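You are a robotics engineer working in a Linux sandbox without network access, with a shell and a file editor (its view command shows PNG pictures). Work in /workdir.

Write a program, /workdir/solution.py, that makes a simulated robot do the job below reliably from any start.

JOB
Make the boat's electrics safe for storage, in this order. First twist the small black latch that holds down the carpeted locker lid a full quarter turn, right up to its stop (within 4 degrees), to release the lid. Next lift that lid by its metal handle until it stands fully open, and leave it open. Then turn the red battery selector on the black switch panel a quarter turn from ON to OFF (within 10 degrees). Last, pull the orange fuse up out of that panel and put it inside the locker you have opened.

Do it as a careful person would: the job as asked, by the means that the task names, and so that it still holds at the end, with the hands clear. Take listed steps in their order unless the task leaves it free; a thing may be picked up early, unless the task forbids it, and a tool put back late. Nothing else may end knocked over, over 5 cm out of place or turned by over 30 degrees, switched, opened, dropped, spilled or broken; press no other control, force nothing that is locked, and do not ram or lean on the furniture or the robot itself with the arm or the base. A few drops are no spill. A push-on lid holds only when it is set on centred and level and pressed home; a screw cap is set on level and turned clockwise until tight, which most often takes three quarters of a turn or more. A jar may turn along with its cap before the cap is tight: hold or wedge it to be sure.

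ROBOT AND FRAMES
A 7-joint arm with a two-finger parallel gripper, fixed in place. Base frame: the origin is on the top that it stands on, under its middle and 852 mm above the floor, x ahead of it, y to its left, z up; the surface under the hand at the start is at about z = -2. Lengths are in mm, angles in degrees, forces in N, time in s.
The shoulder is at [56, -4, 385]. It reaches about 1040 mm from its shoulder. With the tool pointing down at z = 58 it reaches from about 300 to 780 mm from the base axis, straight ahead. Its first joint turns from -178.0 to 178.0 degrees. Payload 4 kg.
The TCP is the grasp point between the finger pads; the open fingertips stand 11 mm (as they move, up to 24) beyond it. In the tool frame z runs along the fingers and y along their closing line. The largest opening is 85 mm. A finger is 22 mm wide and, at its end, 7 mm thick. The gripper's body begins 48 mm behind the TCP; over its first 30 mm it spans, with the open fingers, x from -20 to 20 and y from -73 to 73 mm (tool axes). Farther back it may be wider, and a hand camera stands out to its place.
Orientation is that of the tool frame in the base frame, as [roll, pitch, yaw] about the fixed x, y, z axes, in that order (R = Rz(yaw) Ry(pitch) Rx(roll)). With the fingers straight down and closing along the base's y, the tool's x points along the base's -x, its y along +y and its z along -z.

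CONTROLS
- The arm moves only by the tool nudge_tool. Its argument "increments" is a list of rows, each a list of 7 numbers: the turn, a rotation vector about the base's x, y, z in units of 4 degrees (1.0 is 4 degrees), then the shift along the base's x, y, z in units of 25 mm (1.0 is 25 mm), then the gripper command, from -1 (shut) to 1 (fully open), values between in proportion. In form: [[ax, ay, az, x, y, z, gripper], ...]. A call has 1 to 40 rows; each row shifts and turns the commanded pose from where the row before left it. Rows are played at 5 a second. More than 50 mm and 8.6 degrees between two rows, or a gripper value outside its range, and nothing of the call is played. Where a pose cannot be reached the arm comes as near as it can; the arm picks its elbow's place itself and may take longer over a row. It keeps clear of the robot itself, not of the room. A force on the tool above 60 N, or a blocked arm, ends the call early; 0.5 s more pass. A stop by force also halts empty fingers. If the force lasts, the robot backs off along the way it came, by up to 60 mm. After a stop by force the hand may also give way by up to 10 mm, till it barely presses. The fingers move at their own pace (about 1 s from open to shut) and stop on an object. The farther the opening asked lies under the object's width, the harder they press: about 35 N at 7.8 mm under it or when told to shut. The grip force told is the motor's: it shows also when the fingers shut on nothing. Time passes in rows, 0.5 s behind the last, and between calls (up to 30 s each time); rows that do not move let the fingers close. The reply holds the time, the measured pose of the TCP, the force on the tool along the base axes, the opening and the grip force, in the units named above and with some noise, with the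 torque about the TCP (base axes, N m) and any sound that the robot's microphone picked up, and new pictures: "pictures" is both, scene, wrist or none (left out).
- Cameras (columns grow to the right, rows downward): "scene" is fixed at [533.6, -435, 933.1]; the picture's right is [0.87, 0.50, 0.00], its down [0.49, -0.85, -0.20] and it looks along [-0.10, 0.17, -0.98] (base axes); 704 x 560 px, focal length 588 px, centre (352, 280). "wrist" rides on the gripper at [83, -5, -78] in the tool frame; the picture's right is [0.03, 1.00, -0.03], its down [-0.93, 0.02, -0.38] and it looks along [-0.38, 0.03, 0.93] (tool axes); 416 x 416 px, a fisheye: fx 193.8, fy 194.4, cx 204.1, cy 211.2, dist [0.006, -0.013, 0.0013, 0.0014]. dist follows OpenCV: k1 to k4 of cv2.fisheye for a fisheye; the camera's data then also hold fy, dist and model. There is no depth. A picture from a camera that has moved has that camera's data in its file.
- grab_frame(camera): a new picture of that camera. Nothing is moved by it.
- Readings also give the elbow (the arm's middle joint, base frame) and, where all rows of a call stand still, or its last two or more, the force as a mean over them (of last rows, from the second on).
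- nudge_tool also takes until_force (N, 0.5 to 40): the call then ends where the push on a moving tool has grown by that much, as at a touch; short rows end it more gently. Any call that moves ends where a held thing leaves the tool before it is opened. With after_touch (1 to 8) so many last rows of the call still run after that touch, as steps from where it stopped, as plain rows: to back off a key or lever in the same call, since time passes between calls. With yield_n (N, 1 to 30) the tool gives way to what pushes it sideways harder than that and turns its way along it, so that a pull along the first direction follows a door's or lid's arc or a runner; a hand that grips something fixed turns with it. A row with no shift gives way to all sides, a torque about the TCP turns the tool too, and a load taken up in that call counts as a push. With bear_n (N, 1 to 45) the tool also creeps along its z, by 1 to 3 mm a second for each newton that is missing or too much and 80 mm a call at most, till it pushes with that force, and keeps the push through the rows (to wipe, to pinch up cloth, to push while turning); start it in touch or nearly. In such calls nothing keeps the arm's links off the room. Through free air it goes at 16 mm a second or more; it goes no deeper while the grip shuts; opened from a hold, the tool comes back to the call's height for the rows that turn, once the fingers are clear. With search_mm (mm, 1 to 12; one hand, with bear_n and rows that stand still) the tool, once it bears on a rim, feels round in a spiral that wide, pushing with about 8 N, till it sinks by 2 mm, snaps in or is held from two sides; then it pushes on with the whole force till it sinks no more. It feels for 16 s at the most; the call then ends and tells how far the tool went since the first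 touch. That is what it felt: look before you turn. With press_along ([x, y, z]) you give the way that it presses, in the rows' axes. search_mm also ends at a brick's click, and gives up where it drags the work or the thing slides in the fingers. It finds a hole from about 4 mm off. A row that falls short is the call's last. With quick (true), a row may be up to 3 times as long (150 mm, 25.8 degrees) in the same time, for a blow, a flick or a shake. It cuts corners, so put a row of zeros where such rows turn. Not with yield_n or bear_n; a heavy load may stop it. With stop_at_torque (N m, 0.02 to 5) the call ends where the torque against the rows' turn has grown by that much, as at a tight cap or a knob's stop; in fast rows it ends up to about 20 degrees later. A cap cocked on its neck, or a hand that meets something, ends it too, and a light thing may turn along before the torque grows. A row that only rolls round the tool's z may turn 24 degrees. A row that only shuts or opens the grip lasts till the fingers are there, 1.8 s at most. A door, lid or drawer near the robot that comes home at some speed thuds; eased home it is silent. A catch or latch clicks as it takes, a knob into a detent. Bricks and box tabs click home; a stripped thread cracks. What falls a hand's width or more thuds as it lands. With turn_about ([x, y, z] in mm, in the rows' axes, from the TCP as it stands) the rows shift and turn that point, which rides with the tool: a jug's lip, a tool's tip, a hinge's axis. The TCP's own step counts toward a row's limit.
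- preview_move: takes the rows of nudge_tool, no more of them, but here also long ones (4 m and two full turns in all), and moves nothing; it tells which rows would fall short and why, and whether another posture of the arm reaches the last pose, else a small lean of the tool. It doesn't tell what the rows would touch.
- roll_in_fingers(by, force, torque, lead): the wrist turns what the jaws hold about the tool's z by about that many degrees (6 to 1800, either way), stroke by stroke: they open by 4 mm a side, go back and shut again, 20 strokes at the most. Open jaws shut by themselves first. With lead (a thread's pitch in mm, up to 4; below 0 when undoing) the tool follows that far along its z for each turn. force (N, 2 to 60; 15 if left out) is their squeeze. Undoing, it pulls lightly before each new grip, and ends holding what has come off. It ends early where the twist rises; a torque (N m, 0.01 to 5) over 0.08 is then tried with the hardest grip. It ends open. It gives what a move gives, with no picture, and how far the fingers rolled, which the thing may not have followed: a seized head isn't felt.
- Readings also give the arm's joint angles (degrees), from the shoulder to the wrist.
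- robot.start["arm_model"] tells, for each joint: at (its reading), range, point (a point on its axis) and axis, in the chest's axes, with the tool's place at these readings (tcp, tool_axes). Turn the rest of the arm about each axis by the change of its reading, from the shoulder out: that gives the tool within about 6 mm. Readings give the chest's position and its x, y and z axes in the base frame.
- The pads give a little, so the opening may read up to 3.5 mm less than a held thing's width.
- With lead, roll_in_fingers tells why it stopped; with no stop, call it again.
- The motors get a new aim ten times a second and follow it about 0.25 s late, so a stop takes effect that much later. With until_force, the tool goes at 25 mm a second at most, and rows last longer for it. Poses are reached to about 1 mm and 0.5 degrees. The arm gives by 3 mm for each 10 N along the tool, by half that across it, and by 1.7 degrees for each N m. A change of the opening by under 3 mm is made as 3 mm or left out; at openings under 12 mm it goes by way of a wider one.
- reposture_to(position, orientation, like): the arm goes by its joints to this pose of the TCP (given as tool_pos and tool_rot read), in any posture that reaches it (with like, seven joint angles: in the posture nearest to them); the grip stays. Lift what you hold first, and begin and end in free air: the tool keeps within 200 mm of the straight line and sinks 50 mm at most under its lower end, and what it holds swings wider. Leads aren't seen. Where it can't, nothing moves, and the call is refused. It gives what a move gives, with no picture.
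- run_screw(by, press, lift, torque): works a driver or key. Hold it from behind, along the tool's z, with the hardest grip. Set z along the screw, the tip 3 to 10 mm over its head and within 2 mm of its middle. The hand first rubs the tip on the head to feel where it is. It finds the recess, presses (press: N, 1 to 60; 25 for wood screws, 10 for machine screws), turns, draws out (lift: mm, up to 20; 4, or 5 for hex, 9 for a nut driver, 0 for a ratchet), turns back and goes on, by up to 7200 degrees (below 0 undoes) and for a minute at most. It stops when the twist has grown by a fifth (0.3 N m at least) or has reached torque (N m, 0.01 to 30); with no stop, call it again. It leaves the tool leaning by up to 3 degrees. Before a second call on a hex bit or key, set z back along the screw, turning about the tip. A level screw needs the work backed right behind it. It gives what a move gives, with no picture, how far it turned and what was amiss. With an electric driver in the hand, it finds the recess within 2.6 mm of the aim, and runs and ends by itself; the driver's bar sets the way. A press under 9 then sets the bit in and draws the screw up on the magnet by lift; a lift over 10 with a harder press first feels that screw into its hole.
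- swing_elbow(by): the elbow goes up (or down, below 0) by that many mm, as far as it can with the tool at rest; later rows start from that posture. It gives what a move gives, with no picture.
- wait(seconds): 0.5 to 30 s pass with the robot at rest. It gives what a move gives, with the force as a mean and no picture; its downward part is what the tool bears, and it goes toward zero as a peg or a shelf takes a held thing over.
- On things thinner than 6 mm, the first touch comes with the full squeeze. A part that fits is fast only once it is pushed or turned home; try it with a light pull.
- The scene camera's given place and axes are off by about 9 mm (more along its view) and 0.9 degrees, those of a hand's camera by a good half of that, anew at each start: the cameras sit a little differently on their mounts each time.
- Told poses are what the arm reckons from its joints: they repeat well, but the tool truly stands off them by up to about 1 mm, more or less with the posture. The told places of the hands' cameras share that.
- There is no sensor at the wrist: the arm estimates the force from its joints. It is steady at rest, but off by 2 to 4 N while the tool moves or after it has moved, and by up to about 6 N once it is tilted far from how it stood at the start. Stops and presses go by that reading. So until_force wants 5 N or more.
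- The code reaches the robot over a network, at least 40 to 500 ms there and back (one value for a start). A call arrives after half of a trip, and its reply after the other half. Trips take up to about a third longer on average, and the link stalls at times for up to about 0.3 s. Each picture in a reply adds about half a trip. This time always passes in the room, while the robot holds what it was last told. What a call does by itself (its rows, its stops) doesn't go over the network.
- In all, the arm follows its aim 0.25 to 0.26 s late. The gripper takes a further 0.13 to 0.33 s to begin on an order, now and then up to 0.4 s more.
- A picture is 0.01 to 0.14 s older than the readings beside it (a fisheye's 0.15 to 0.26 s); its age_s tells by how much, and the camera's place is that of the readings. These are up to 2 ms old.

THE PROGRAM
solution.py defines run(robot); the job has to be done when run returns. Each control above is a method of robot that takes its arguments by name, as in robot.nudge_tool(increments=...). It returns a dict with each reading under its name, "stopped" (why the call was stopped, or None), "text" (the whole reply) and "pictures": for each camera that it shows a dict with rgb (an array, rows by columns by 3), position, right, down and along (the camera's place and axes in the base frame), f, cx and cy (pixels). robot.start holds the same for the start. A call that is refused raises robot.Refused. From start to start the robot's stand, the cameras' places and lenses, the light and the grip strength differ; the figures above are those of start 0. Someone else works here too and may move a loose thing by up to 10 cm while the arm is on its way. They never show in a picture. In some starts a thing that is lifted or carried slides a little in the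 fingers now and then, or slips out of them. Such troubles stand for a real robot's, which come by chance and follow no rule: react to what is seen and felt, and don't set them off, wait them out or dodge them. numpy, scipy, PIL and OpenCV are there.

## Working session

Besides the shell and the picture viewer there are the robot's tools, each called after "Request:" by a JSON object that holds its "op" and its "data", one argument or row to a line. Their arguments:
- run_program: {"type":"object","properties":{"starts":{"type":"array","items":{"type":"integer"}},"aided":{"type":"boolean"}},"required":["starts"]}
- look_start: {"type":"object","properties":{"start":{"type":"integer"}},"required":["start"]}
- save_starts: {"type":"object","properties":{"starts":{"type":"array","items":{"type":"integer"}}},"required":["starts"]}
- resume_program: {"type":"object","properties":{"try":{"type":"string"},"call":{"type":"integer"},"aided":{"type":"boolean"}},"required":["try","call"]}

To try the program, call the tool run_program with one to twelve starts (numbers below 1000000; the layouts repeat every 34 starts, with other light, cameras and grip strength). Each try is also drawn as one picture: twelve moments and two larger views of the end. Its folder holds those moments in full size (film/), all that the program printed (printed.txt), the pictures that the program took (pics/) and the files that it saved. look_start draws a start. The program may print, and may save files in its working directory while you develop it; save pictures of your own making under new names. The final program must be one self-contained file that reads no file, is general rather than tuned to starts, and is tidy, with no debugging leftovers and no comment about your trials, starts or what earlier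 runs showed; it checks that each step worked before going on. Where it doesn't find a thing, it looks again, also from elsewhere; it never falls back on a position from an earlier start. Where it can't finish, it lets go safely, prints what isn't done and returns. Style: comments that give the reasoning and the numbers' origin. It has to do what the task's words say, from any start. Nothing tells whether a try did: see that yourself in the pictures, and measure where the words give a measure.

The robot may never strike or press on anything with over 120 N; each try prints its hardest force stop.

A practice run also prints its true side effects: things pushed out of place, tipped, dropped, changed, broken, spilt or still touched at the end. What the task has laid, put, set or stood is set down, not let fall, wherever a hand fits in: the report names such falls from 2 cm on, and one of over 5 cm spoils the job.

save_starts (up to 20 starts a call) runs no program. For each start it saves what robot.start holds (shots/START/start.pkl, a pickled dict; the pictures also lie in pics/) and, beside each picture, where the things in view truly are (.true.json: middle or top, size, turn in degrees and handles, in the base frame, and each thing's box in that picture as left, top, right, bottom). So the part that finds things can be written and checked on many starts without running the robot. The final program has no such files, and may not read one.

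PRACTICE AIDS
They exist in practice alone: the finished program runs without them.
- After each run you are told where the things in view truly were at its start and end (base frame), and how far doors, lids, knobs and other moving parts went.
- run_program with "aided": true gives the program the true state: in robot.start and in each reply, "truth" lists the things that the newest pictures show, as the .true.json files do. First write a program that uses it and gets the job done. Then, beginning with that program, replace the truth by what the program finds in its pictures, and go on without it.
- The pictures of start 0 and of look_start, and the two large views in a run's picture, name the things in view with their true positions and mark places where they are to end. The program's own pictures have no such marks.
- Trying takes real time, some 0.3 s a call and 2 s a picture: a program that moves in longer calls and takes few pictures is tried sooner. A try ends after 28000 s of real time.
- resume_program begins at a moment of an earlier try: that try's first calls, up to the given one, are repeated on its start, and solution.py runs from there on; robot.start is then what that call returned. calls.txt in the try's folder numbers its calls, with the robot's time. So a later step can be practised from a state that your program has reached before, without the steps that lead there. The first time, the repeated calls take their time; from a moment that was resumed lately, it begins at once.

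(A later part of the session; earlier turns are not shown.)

Request:
{"op": "run_program", "data": {
  "starts": [920740,842922,482948,384309,504121,596239,791912,304228,826844,301174,259952,864833]
}}

```text
start 920740: the program ran to its end; ended at 209 s after 117 calls; force stops 0; side effects: none; picture: runs/041_start920740/film.png
truly, at the start (base frame, mm): locker latch middle [310.0, 456.0, 9.0], turned to 0.0 degrees (shut 0.0, open 90.0); deck locker lid middle [339.0, 590.0, -9.0], turned to -0.0 degrees (shut 0.0, open 100.0); battery switch middle [135.0, 520.0, 20.0], turned to 90.0 degrees (shut 0.0, open 90.0); orange fuse middle [6.0, 430.0, 24.0], turned -138.0 degrees
truly, at the end (base frame, mm): locker latch middle [297.0, 456.0, 9.0], turned to 90.0 degrees (shut 0.0, open 90.0); deck locker lid middle [430.0, 673.0, 108.0], turned to 100.0 degrees (shut 0.0, open 100.0); battery switch middle [135.0, 520.0, 20.0], turned to -0.0 degrees (shut 0.0, open 90.0); orange fuse middle [370.0, 557.0, -158.0], turned -28.0 degrees; lidded deck locker top [340.0, 591.0, -170.0], turned -138.0 degrees; locker lamp switch middle [64.0, 490.0, 27.0], turned to -0.0 degrees (shut 0.0, open 36.0); stern lamp switch middle [31.0, 460.0, 27.0], turned to -0.0 degrees (shut 0.0, open 36.0)
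truly, parts that move: locker latch turns from 0 (shut) to 90 (open) degrees: 0 at the start, 0 to 90 on the way, 90 at the end; deck locker lid turns from 0 (shut) to 100 (open) degrees: -0 at the start, -0 to 100 on the way, 100 at the end; battery switch turns from 0 (shut) to 90 (open) degrees: 90 at the start, -0 to 90 on the way, -0 at the end; locker lamp switch turns from 0 (shut) to 36 (open) degrees: -0 at the start, -0 to -0 on the way, -0 at the end; stern lamp switch turns from 0 (shut) to 36 (open) degrees: -0 at the start, -0 to -0 on the way, -0 at the end; rivet setter lever turns from 0 (shut) to 45 (open) degrees: -0 at the start, -0 to -0 on the way, -0 at the end
Done: latch released, lid open, battery off, fuse in the locker.

start 842922: the program ran to its end; ended at 206 s after 116 calls; force stops 0; side effects: none; picture: runs/041_start842922/film.png
truly, at the start (base frame, mm): locker latch middle [545.0, 197.0, 14.0], turned to 0.0 degrees (shut 0.0, open 90.0); deck locker lid middle [646.0, 290.0, -4.0], turned to -0.0 degrees (shut 0.0, open 100.0); battery switch middle [439.0, 351.0, 25.0], turned to 90.0 degrees (shut 0.0, open 90.0); orange fuse middle [282.0, 353.0, 29.0], turned -173.0 degrees; rubber grommet middle [588.0, -410.0, 8.0], turned 174.0 degrees
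truly, at the end (base frame, mm): locker latch middle [535.0, 205.0, 14.0], turned to 90.0 degrees (shut 0.0, open 90.0); deck locker lid middle [769.0, 305.0, 112.0], turned to 100.0 degrees (shut 0.0, open 100.0); battery switch middle [439.0, 351.0, 25.0], turned to -0.0 degrees (shut 0.0, open 90.0); orange fuse middle [652.0, 243.0, -154.0], turned -83.0 degrees; lidded deck locker top [648.0, 290.0, -166.0], turned -173.0 degrees; locker lamp switch middle [365.0, 368.0, 32.0], turned to -0.0 degrees (shut 0.0, open 36.0); stern lamp switch middle [320.0, 362.0, 32.0], turned to -0.0 degrees (shut 0.0, open 36.0)
truly, parts that move: locker latch turns from 0 (shut) to 90 (open) degrees: 0 at the start, 0 to 90 on the way, 90 at the end; deck locker lid turns from 0 (shut) to 100 (open) degrees: -0 at the start, -0 to 100 on the way, 100 at the end; battery switch turns from 0 (shut) to 90 (open) degrees: 90 at the start, -0 to 90 on the way, -0 at the end; locker lamp switch turns from 0 (shut) to 36 (open) degrees: -0 at the start, -0 to -0 on the way, -0 at the end; stern lamp switch turns from 0 (shut) to 36 (open) degrees: -0 at the start, -0 to -0 on the way, -0 at the end; rivet setter lever turns from 0 (shut) to 45 (open) degrees: -0 at the start, -0 to -0 on the way, -0 at the end
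Done: latch released, lid open, battery off, fuse in the locker.

start 482948: the program ran to its end; ended at 203 s after 118 calls; force stops 0; side effects: none; picture: runs/041_start482948/film.png
truly, at the start (base frame, mm): locker latch middle [324.0, 430.0, 12.0], turned to 0.0 degrees (shut 0.0, open 90.0); deck locker lid middle [361.0, 563.0, -5.0], turned to -0.0 degrees (shut 0.0, open 100.0); battery switch middle [153.0, 504.0, 23.0], turned to 90.0 degrees (shut 0.0, open 90.0); orange fuse middle [19.0, 421.0, 27.0], turned -141.0 degrees; locker lamp switch middle [81.0, 478.0, 31.0], turned to -0.0 degrees (shut 0.0, open 36.0); stern lamp switch middle [46.0, 450.0, 31.0], turned to -0.0 degrees (shut 0.0, open 36.0)
truly, at the end (base frame, mm): locker latch middle [312.0, 432.0, 12.0], turned to 90.0 degrees (shut 0.0, open 90.0); deck locker lid middle [456.0, 641.0, 111.0], turned to 100.0 degrees (shut 0.0, open 100.0); battery switch middle [153.0, 504.0, 23.0], turned to -0.0 degrees (shut 0.0, open 90.0); orange fuse middle [390.0, 527.0, -155.0], turned -51.0 degrees; lidded deck locker top [362.0, 564.0, -167.0], turned -141.0 degrees; locker lamp switch middle [81.0, 478.0, 31.0], turned to -0.0 degrees (shut 0.0, open 36.0); stern lamp switch middle [46.0, 450.0, 31.0], turned to -0.0 degrees (shut 0.0, open 36.0)
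truly, parts that move: locker latch turns from 0 (shut) to 90 (open) degrees: 0 at the start, 0 to 90 on the way, 90 at the end; deck locker lid turns from 0 (shut) to 100 (open) degrees: -0 at the start, -0 to 100 on the way, 100 at the end; battery switch turns from 0 (shut) to 90 (open) degrees: 90 at the start, -0 to 90 on the way, -0 at the end; locker lamp switch turns from 0 (shut) to 36 (open) degrees: -0 at the start, -0 to -0 on the way, -0 at the end; stern lamp switch turns from 0 (shut) to 36 (open) degrees: -0 at the start, -0 to -0 on the way, -0 at the end; rivet setter lever turns from 0 (shut) to 45 (open) degrees: -0 at the start, -0 to -0 on the way, -0 at the end; port upper drawer slides from 0 (shut) to 200 (open) mm: 0 at the start, 0 to 0 on the way, 0 at the end
Done: latch released, lid open, battery off, fuse in the locker.

start 384309: the program ran to its end; ended at 190 s after 117 calls; force stops 0; side effects: none; picture: runs/041_start384309/film.png
truly, at the start (base frame, mm): locker latch middle [306.0, 460.0, 9.0], turned to 0.0 degrees (shut 0.0, open 90.0); deck locker lid middle [337.0, 594.0, -8.0], turned to -0.0 degrees (shut 0.0, open 100.0); battery switch middle [132.0, 528.0, 20.0], turned to 90.0 degrees (shut 0.0, open 90.0); orange fuse middle [1.0, 440.0, 24.0], turned -139.0 degrees; rivet setter lever middle [-114.0, 228.0, 165.0], turned to -0.0 degrees (shut 0.0, open 45.0); stern lamp switch middle [27.0, 470.0, 28.0], turned to -0.0 degrees (shut 0.0, open 36.0); locker lamp switch middle [61.0, 499.0, 28.0], turned to -0.0 degrees (shut 0.0, open 36.0)
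truly, at the end (base frame, mm): locker latch middle [293.0, 461.0, 9.0], turned to 90.0 degrees (shut 0.0, open 90.0); deck locker lid middle [430.0, 675.0, 108.0], turned to 100.0 degrees (shut 0.0, open 100.0); battery switch middle [132.0, 528.0, 20.0], turned to -0.0 degrees (shut 0.0, open 90.0); orange fuse middle [368.0, 560.0, -158.0], turned -49.0 degrees; lidded deck locker top [338.0, 595.0, -170.0], turned -139.0 degrees; locker lamp switch middle [61.0, 499.0, 28.0], turned to -0.0 degrees (shut 0.0, open 36.0); stern lamp switch middle [27.0, 470.0, 28.0], turned to -0.0 degrees (shut 0.0, open 36.0)
truly, parts that move: locker latch turns from 0 (shut) to 90 (open) degrees: 0 at the start, 0 to 90 on the way, 90 at the end; deck locker lid turns from 0 (shut) to 100 (open) degrees: -0 at the start, -0 to 100 on the way, 100 at the end; battery switch turns from 0 (shut) to 90 (open) degrees: 90 at the start, -0 to 90 on the way, -0 at the end; rivet setter lever turns from 0 (shut) to 45 (open) degrees: -0 at the start, -0 to -0 on the way, -0 at the end; stern lamp switch turns from 0 (shut) to 36 (open) degrees: -0 at the start, -0 to -0 on the way, -0 at the end; locker lamp switch turns from 0 (shut) to 36 (open) degrees: -0 at the start, -0 to -0 on the way, -0 at the end
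Done: latch released, lid open, battery off, fuse in the locker.

start 504121: the program ran to its end; ended at 205 s after 117 calls; force stops 0; side effects: none; picture: runs/041_start504121/film.png
truly, at the start (base frame, mm): locker latch middle [455.0, -285.0, 9.0], turned to 0.0 degrees (shut 0.0, open 90.0); deck locker lid middle [590.0, -312.0, -9.0], turned to -0.0 degrees (shut 0.0, open 100.0); battery switch middle [516.0, -109.0, 20.0], turned to 90.0 degrees (shut 0.0, open 90.0); orange fuse middle [424.0, 18.0, 24.0], turned 133.0 degrees; rivet setter lever middle [208.0, 126.0, 165.0], turned to -0.0 degrees (shut 0.0, open 45.0); stern lamp switch middle [455.0, -7.0, 27.0], turned to -0.0 degrees (shut 0.0, open 36.0); locker lamp switch middle [486.0, -39.0, 27.0], turned to -0.0 degrees (shut 0.0, open 36.0)
truly, at the end (base frame, mm): locker latch middle [456.0, -273.0, 9.0], turned to 90.0 degrees (shut 0.0, open 90.0); deck locker lid middle [675.0, -402.0, 108.0], turned to 100.0 degrees (shut 0.0, open 100.0); battery switch middle [516.0, -109.0, 20.0], turned to -0.0 degrees (shut 0.0, open 90.0); orange fuse middle [558.0, -345.0, -158.0], turned -137.0 degrees; lidded deck locker top [591.0, -313.0, -170.0], turned 133.0 degrees; locker lamp switch middle [486.0, -39.0, 27.0], turned to -0.0 degrees (shut 0.0, open 36.0); stern lamp switch middle [455.0, -7.0, 27.0], turned to -0.0 degrees (shut 0.0, open 36.0)
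truly, parts that move: locker latch turns from 0 (shut) to 90 (open) degrees: 0 at the start, 0 to 90 on the way, 90 at the end; deck locker lid turns from 0 (shut) to 100 (open) degrees: -0 at the start, -0 to 100 on the way, 100 at the end; battery switch turns from 0 (shut) to 90 (open) degrees: 90 at the start, -0 to 90 on the way, -0 at the end; rivet setter lever turns from 0 (shut) to 45 (open) degrees: -0 at the start, -0 to -0 on the way, -0 at the end; stern lamp switch turns from 0 (shut) to 36 (open) degrees: -0 at the start, -0 to -0 on the way, -0 at the end; locker lamp switch turns from 0 (shut) to 36 (open) degrees: -0 at the start, -0 to -0 on the way, -0 at the end
Done: latch released, lid open, battery off, fuse in the locker.

start 596239: the program ran to its end; ended at 231 s after 117 calls; force stops 0; side effects: none; picture: runs/041_start596239/film.png
truly, at the start (base frame, mm): locker latch middle [443.0, -335.0, 8.0], turned to 0.0 degrees (shut 0.0, open 90.0); deck locker lid middle [578.0, -363.0, -9.0], turned to -0.0 degrees (shut 0.0, open 100.0); battery switch middle [507.0, -159.0, 19.0], turned to 90.0 degrees (shut 0.0, open 90.0); orange fuse middle [417.0, -30.0, 23.0], turned 132.0 degrees; locker lamp switch middle [477.0, -89.0, 27.0], turned to -0.0 degrees (shut 0.0, open 36.0); stern lamp switch middle [447.0, -56.0, 27.0], turned to -0.0 degrees (shut 0.0, open 36.0); rivet setter lever middle [202.0, 81.0, 164.0], turned to -0.0 degrees (shut 0.0, open 45.0)
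truly, at the end (base frame, mm): locker latch middle [444.0, -322.0, 8.0], turned to 90.0 degrees (shut 0.0, open 90.0); deck locker lid middle [661.0, -454.0, 107.0], turned to 100.0 degrees (shut 0.0, open 100.0); battery switch middle [507.0, -159.0, 19.0], turned to -0.0 degrees (shut 0.0, open 90.0); orange fuse middle [545.0, -396.0, -159.0], turned -160.0 degrees; lidded deck locker top [579.0, -364.0, -171.0], turned 132.0 degrees; locker lamp switch middle [477.0, -89.0, 27.0], turned to -0.0 degrees (shut 0.0, open 36.0); stern lamp switch middle [447.0, -56.0, 27.0], turned to -0.0 degrees (shut 0.0, open 36.0)
truly, parts that move: locker latch turns from 0 (shut) to 90 (open) degrees: 0 at the start, 0 to 90 on the way, 90 at the end; deck locker lid turns from 0 (shut) to 100 (open) degrees: -0 at the start, -0 to 100 on the way, 100 at the end; battery switch turns from 0 (shut) to 90 (open) degrees: 90 at the start, -0 to 90 on the way, -0 at the end; locker lamp switch turns from 0 (shut) to 36 (open) degrees: -0 at the start, -0 to -0 on the way, -0 at the end; stern lamp switch turns from 0 (shut) to 36 (open) degrees: -0 at the start, -0 to -0 on the way, -0 at the end; rivet setter lever turns from 0 (shut) to 45 (open) degrees: -0 at the start, -0 to -0 on the way, -0 at the end
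Done: latch released, lid open, battery off, fuse in the locker.

start 791912: the program ran to its end; ended at 233 s after 117 calls; force stops 0; side effects: none; picture: runs/041_start791912/film.png
truly, at the start (base frame, mm): locker latch middle [300.0, 484.0, 9.0], turned to 0.0 degrees (shut 0.0, open 90.0); deck locker lid middle [320.0, 621.0, -9.0], turned to -0.0 degrees (shut 0.0, open 100.0); battery switch middle [121.0, 536.0, 20.0], turned to 90.0 degrees (shut 0.0, open 90.0); orange fuse middle [-1.0, 438.0, 24.0], turned -134.0 degrees
truly, at the end (base frame, mm): locker latch middle [288.0, 484.0, 9.0], turned to 90.0 degrees (shut 0.0, open 90.0); deck locker lid middle [406.0, 709.0, 108.0], turned to 100.0 degrees (shut 0.0, open 100.0); battery switch middle [121.0, 536.0, 20.0], turned to -0.0 degrees (shut 0.0, open 90.0); orange fuse middle [355.0, 588.0, -158.0], turned -66.0 degrees; lidded deck locker top [321.0, 621.0, -170.0], turned -134.0 degrees; locker lamp switch middle [53.0, 502.0, 27.0], turned to -0.0 degrees (shut 0.0, open 36.0); stern lamp switch middle [22.0, 470.0, 27.0], turned to -0.0 degrees (shut 0.0, open 36.0)
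truly, parts that move: locker latch turns from 0 (shut) to 90 (open) degrees: 0 at the start, 0 to 90 on the way, 90 at the end; deck locker lid turns from 0 (shut) to 100 (open) degrees: -0 at the start, -0 to 100 on the way, 100 at the end; battery switch turns from 0 (shut) to 90 (open) degrees: 90 at the start, -0 to 90 on the way, -0 at the end; locker lamp switch turns from 0 (shut) to 36 (open) degrees: -0 at the start, -0 to -0 on the way, -0 at the end; stern lamp switch turns from 0 (shut) to 36 (open) degrees: -0 at the start, -0 to -0 on the way, -0 at the end; rivet setter lever turns from 0 (shut) to 45 (open) degrees: -0 at the start, -0 to -0 on the way, -0 at the end
Done: latch released, lid open, battery off, fuse in the locker.

start 304228: the program ran to its end; ended at 203 s after 117 calls; force stops 0; side effects: none; picture: runs/041_start304228/film.png
truly, at the start (base frame, mm): locker latch middle [423.0, -301.0, 11.0], turned to 0.0 degrees (shut 0.0, open 90.0); deck locker lid middle [558.0, -329.0, -6.0], turned to -0.0 degrees (shut 0.0, open 100.0); battery switch middle [486.0, -126.0, 22.0], turned to 90.0 degrees (shut 0.0, open 90.0); orange fuse middle [395.0, 3.0, 26.0], turned 133.0 degrees; rivet setter lever middle [179.0, 112.0, 167.0], turned to -0.0 degrees (shut 0.0, open 45.0); stern lamp switch middle [425.0, -23.0, 30.0], turned to -0.0 degrees (shut 0.0, open 36.0); locker lamp switch middle [456.0, -56.0, 30.0], turned to -0.0 degrees (shut 0.0, open 36.0); mandrel tray middle [225.0, 157.0, 24.0], turned 133.0 degrees
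truly, at the end (base frame, mm): locker latch middle [424.0, -289.0, 11.0], turned to 90.0 degrees (shut 0.0, open 90.0); deck locker lid middle [641.0, -420.0, 110.0], turned to 100.0 degrees (shut 0.0, open 100.0); battery switch middle [486.0, -126.0, 22.0], turned to -0.0 degrees (shut 0.0, open 90.0); orange fuse middle [525.0, -360.0, -156.0], turned -147.0 degrees; lidded deck locker top [559.0, -330.0, -168.0], turned 133.0 degrees; locker lamp switch middle [456.0, -56.0, 30.0], turned to -0.0 degrees (shut 0.0, open 36.0); stern lamp switch middle [425.0, -23.0, 30.0], turned to -0.0 degrees (shut 0.0, open 36.0)
truly, parts that move: locker latch turns from 0 (shut) to 90 (open) degrees: 0 at the start, 0 to 90 on the way, 90 at the end; deck locker lid turns from 0 (shut) to 100 (open) degrees: -0 at the start, -0 to 100 on the way, 100 at the end; battery switch turns from 0 (shut) to 90 (open) degrees: 90 at the start, -0 to 90 on the way, -0 at the end; rivet setter lever turns from 0 (shut) to 45 (open) degrees: -0 at the start, -0 to -0 on the way, -0 at the end; stern lamp switch turns from 0 (shut) to 36 (open) degrees: -0 at the start, -0 to -0 on the way, -0 at the end; locker lamp switch turns from 0 (shut) to 36 (open) degrees: -0 at the start, -0 to -0 on the way, -0 at the end
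Done: latch released, lid open, battery off, fuse in the locker.

start 826844: the program ran to its end; ended at 195 s after 117 calls; force stops 0; side effects: none; picture: runs/041_start826844/film.png
truly, at the start (base frame, mm): locker latch middle [431.0, -302.0, 13.0], turned to 0.0 degrees (shut 0.0, open 90.0); deck locker lid middle [566.0, -329.0, -5.0], turned to -0.0 degrees (shut 0.0, open 100.0); battery switch middle [492.0, -126.0, 24.0], turned to 90.0 degrees (shut 0.0, open 90.0); orange fuse middle [399.0, 1.0, 28.0], turned 133.0 degrees
truly, at the end (base frame, mm): locker latch middle [431.0, -290.0, 13.0], turned to 90.0 degrees (shut 0.0, open 90.0); deck locker lid middle [650.0, -419.0, 112.0], turned to 100.0 degrees (shut 0.0, open 100.0); battery switch middle [492.0, -126.0, 24.0], turned to -0.0 degrees (shut 0.0, open 90.0); orange fuse middle [533.0, -361.0, -154.0], turned -137.0 degrees; lidded deck locker top [566.0, -330.0, -166.0], turned 133.0 degrees; locker lamp switch middle [461.0, -56.0, 31.0], turned to -0.0 degrees (shut 0.0, open 36.0); stern lamp switch middle [430.0, -23.0, 31.0], turned to -0.0 degrees (shut 0.0, open 36.0)
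truly, parts that move: locker latch turns from 0 (shut) to 90 (open) degrees: 0 at the start, 0 to 90 on the way, 90 at the end; deck locker lid turns from 0 (shut) to 100 (open) degrees: -0 at the start, -0 to 100 on the way, 100 at the end; battery switch turns from 0 (shut) to 90 (open) degrees: 90 at the start, -0 to 90 on the way, -0 at the end; locker lamp switch turns from 0 (shut) to 36 (open) degrees: -0 at the start, -0 to -0 on the way, -0 at the end; stern lamp switch turns from 0 (shut) to 36 (open) degrees: -0 at the start, -0 to -0 on the way, -0 at the end; rivet setter lever turns from 0 (shut) to 45 (open) degrees: -0 at the start, -0 to -0 on the way, -0 at the end
Done: latch released, lid open, battery off, fuse in the locker.

start 301174: the program ran to its end; ended at 199 s after 117 calls; force stops 0; side effects: none; picture: runs/041_start301174/film.png
truly, at the start (base frame, mm): locker latch middle [471.0, -349.0, 12.0], turned to 0.0 degrees (shut 0.0, open 90.0); deck locker lid middle [606.0, -375.0, -5.0], turned to -0.0 degrees (shut 0.0, open 100.0); battery switch middle [531.0, -172.0, 23.0], turned to 90.0 degrees (shut 0.0, open 90.0); orange fuse middle [439.0, -45.0, 28.0], turned 133.0 degrees; locker lamp switch middle [501.0, -102.0, 31.0], turned to -0.0 degrees (shut 0.0, open 36.0); stern lamp switch middle [470.0, -70.0, 31.0], turned to -0.0 degrees (shut 0.0, open 36.0)
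truly, at the end (base frame, mm): locker latch middle [471.0, -336.0, 12.0], turned to 90.0 degrees (shut 0.0, open 90.0); deck locker lid middle [690.0, -465.0, 111.0], turned to 100.0 degrees (shut 0.0, open 100.0); battery switch middle [531.0, -172.0, 23.0], turned to -0.0 degrees (shut 0.0, open 90.0); orange fuse middle [571.0, -405.0, -155.0], turned -137.0 degrees; lidded deck locker top [606.0, -376.0, -167.0], turned 133.0 degrees; locker lamp switch middle [501.0, -102.0, 31.0], turned to -0.0 degrees (shut 0.0, open 36.0); stern lamp switch middle [470.0, -70.0, 31.0], turned to -0.0 degrees (shut 0.0, open 36.0)
truly, parts that move: locker latch turns from 0 (shut) to 90 (open) degrees: 0 at the start, 0 to 90 on the way, 90 at the end; deck locker lid turns from 0 (shut) to 100 (open) degrees: -0 at the start, -0 to 100 on the way, 100 at the end; battery switch turns from 0 (shut) to 90 (open) degrees: 90 at the start, -0 to 90 on the way, -0 at the end; locker lamp switch turns from 0 (shut) to 36 (open) degrees: -0 at the start, -0 to -0 on the way, -0 at the end; stern lamp switch turns from 0 (shut) to 36 (open) degrees: -0 at the start, -0 to -0 on the way, -0 at the end; rivet setter lever turns from 0 (shut) to 45 (open) degrees: -0 at the start, -0 to -0 on the way, -0 at the end; port upper drawer slides from 0 (shut) to 200 (open) mm: 25.9 at the start, 25.9 to 25.9 on the way, 25.9 at the end
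Done: latch released, lid open, battery off, fuse in the locker.

start 259952: the program ran to its end; ended at 199 s after 117 calls; force stops 0; side effects: none; picture: runs/041_start259952/film.png
truly, at the start (base frame, mm): locker latch middle [532.0, 187.0, 8.0], turned to 0.0 degrees (shut 0.0, open 90.0); deck locker lid middle [638.0, 275.0, -10.0], turned to -0.0 degrees (shut 0.0, open 100.0); battery switch middle [434.0, 345.0, 19.0], turned to 90.0 degrees (shut 0.0, open 90.0); orange fuse middle [277.0, 354.0, 23.0], turned -176.0 degrees
truly, at the end (base frame, mm): locker latch middle [523.0, 195.0, 8.0], turned to 90.0 degrees (shut 0.0, open 90.0); deck locker lid middle [761.0, 283.0, 107.0], turned to 100.0 degrees (shut 0.0, open 100.0); battery switch middle [434.0, 345.0, 19.0], turned to -0.0 degrees (shut 0.0, open 90.0); orange fuse middle [642.0, 229.0, -159.0], turned -86.0 degrees; lidded deck locker top [640.0, 274.0, -171.0], turned -176.0 degrees; locker lamp switch middle [361.0, 366.0, 26.0], turned to -0.0 degrees (shut 0.0, open 36.0); stern lamp switch middle [316.0, 362.0, 26.0], turned to -0.0 degrees (shut 0.0, open 36.0)
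truly, parts that move: locker latch turns from 0 (shut) to 90 (open) degrees: 0 at the start, 0 to 90 on the way, 90 at the end; deck locker lid turns from 0 (shut) to 100 (open) degrees: -0 at the start, -0 to 100 on the way, 100 at the end; battery switch turns from 0 (shut) to 90 (open) degrees: 90 at the start, -0 to 90 on the way, -0 at the end; rivet setter lever turns from 0 (shut) to 45 (open) degrees: -0 at the start, -0 to -0 on the way, -0 at the end; locker lamp switch turns from 0 (shut) to 36 (open) degrees: -0 at the start, -0 to -0 on the way, -0 at the end; stern lamp switch turns from 0 (shut) to 36 (open) degrees: -0 at the start, -0 to -0 on the way, -0 at the end
Done: latch released, lid open, battery off, fuse in the locker.

start 864833: the program ran to its end; ended at 209 s after 117 calls; force stops 0; side effects: none; picture: runs/041_start864833/film.png
truly, at the start (base frame, mm): locker latch middle [355.0, 479.0, 14.0], turned to 0.0 degrees (shut 0.0, open 90.0); deck locker lid middle [389.0, 613.0, -4.0], turned to -0.0 degrees (shut 0.0, open 100.0); battery switch middle [182.0, 550.0, 25.0], turned to 90.0 degrees (shut 0.0, open 90.0); orange fuse middle [50.0, 464.0, 29.0], turned -140.0 degrees; rubber grommet middle [739.0, 28.0, 8.0], turned -139.0 degrees
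truly, at the end (base frame, mm): locker latch middle [343.0, 480.0, 14.0], turned to 90.0 degrees (shut 0.0, open 90.0); deck locker lid middle [483.0, 692.0, 112.0], turned to 100.0 degrees (shut 0.0, open 100.0); battery switch middle [182.0, 550.0, 25.0], turned to -0.0 degrees (shut 0.0, open 90.0); orange fuse middle [420.0, 578.0, -154.0], turned -50.0 degrees; lidded deck locker top [390.0, 613.0, -166.0], turned -140.0 degrees; locker lamp switch middle [111.0, 523.0, 32.0], turned to -0.0 degrees (shut 0.0, open 36.0); stern lamp switch middle [77.0, 494.0, 32.0], turned to -0.0 degrees (shut 0.0, open 36.0)
truly, parts that move: locker latch turns from 0 (shut) to 90 (open) degrees: 0 at the start, 0 to 90 on the way, 90 at the end; deck locker lid turns from 0 (shut) to 100 (open) degrees: -0 at the start, -0 to 100 on the way, 100 at the end; battery switch turns from 0 (shut) to 90 (open) degrees: 90 at the start, -0 to 90 on the way, -0 at the end; locker lamp switch turns from 0 (shut) to 36 (open) degrees: -0 at the start, -0 to -0 on the way, -0 at the end; stern lamp switch turns from 0 (shut) to 36 (open) degrees: -0 at the start, -0 to -0 on the way, -0 at the end; rivet setter lever turns from 0 (shut) to 45 (open) degrees: -0 at the start, -0 to -0 on the way, -0 at the end
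Done: latch released, lid open, battery off, fuse in the locker.
```

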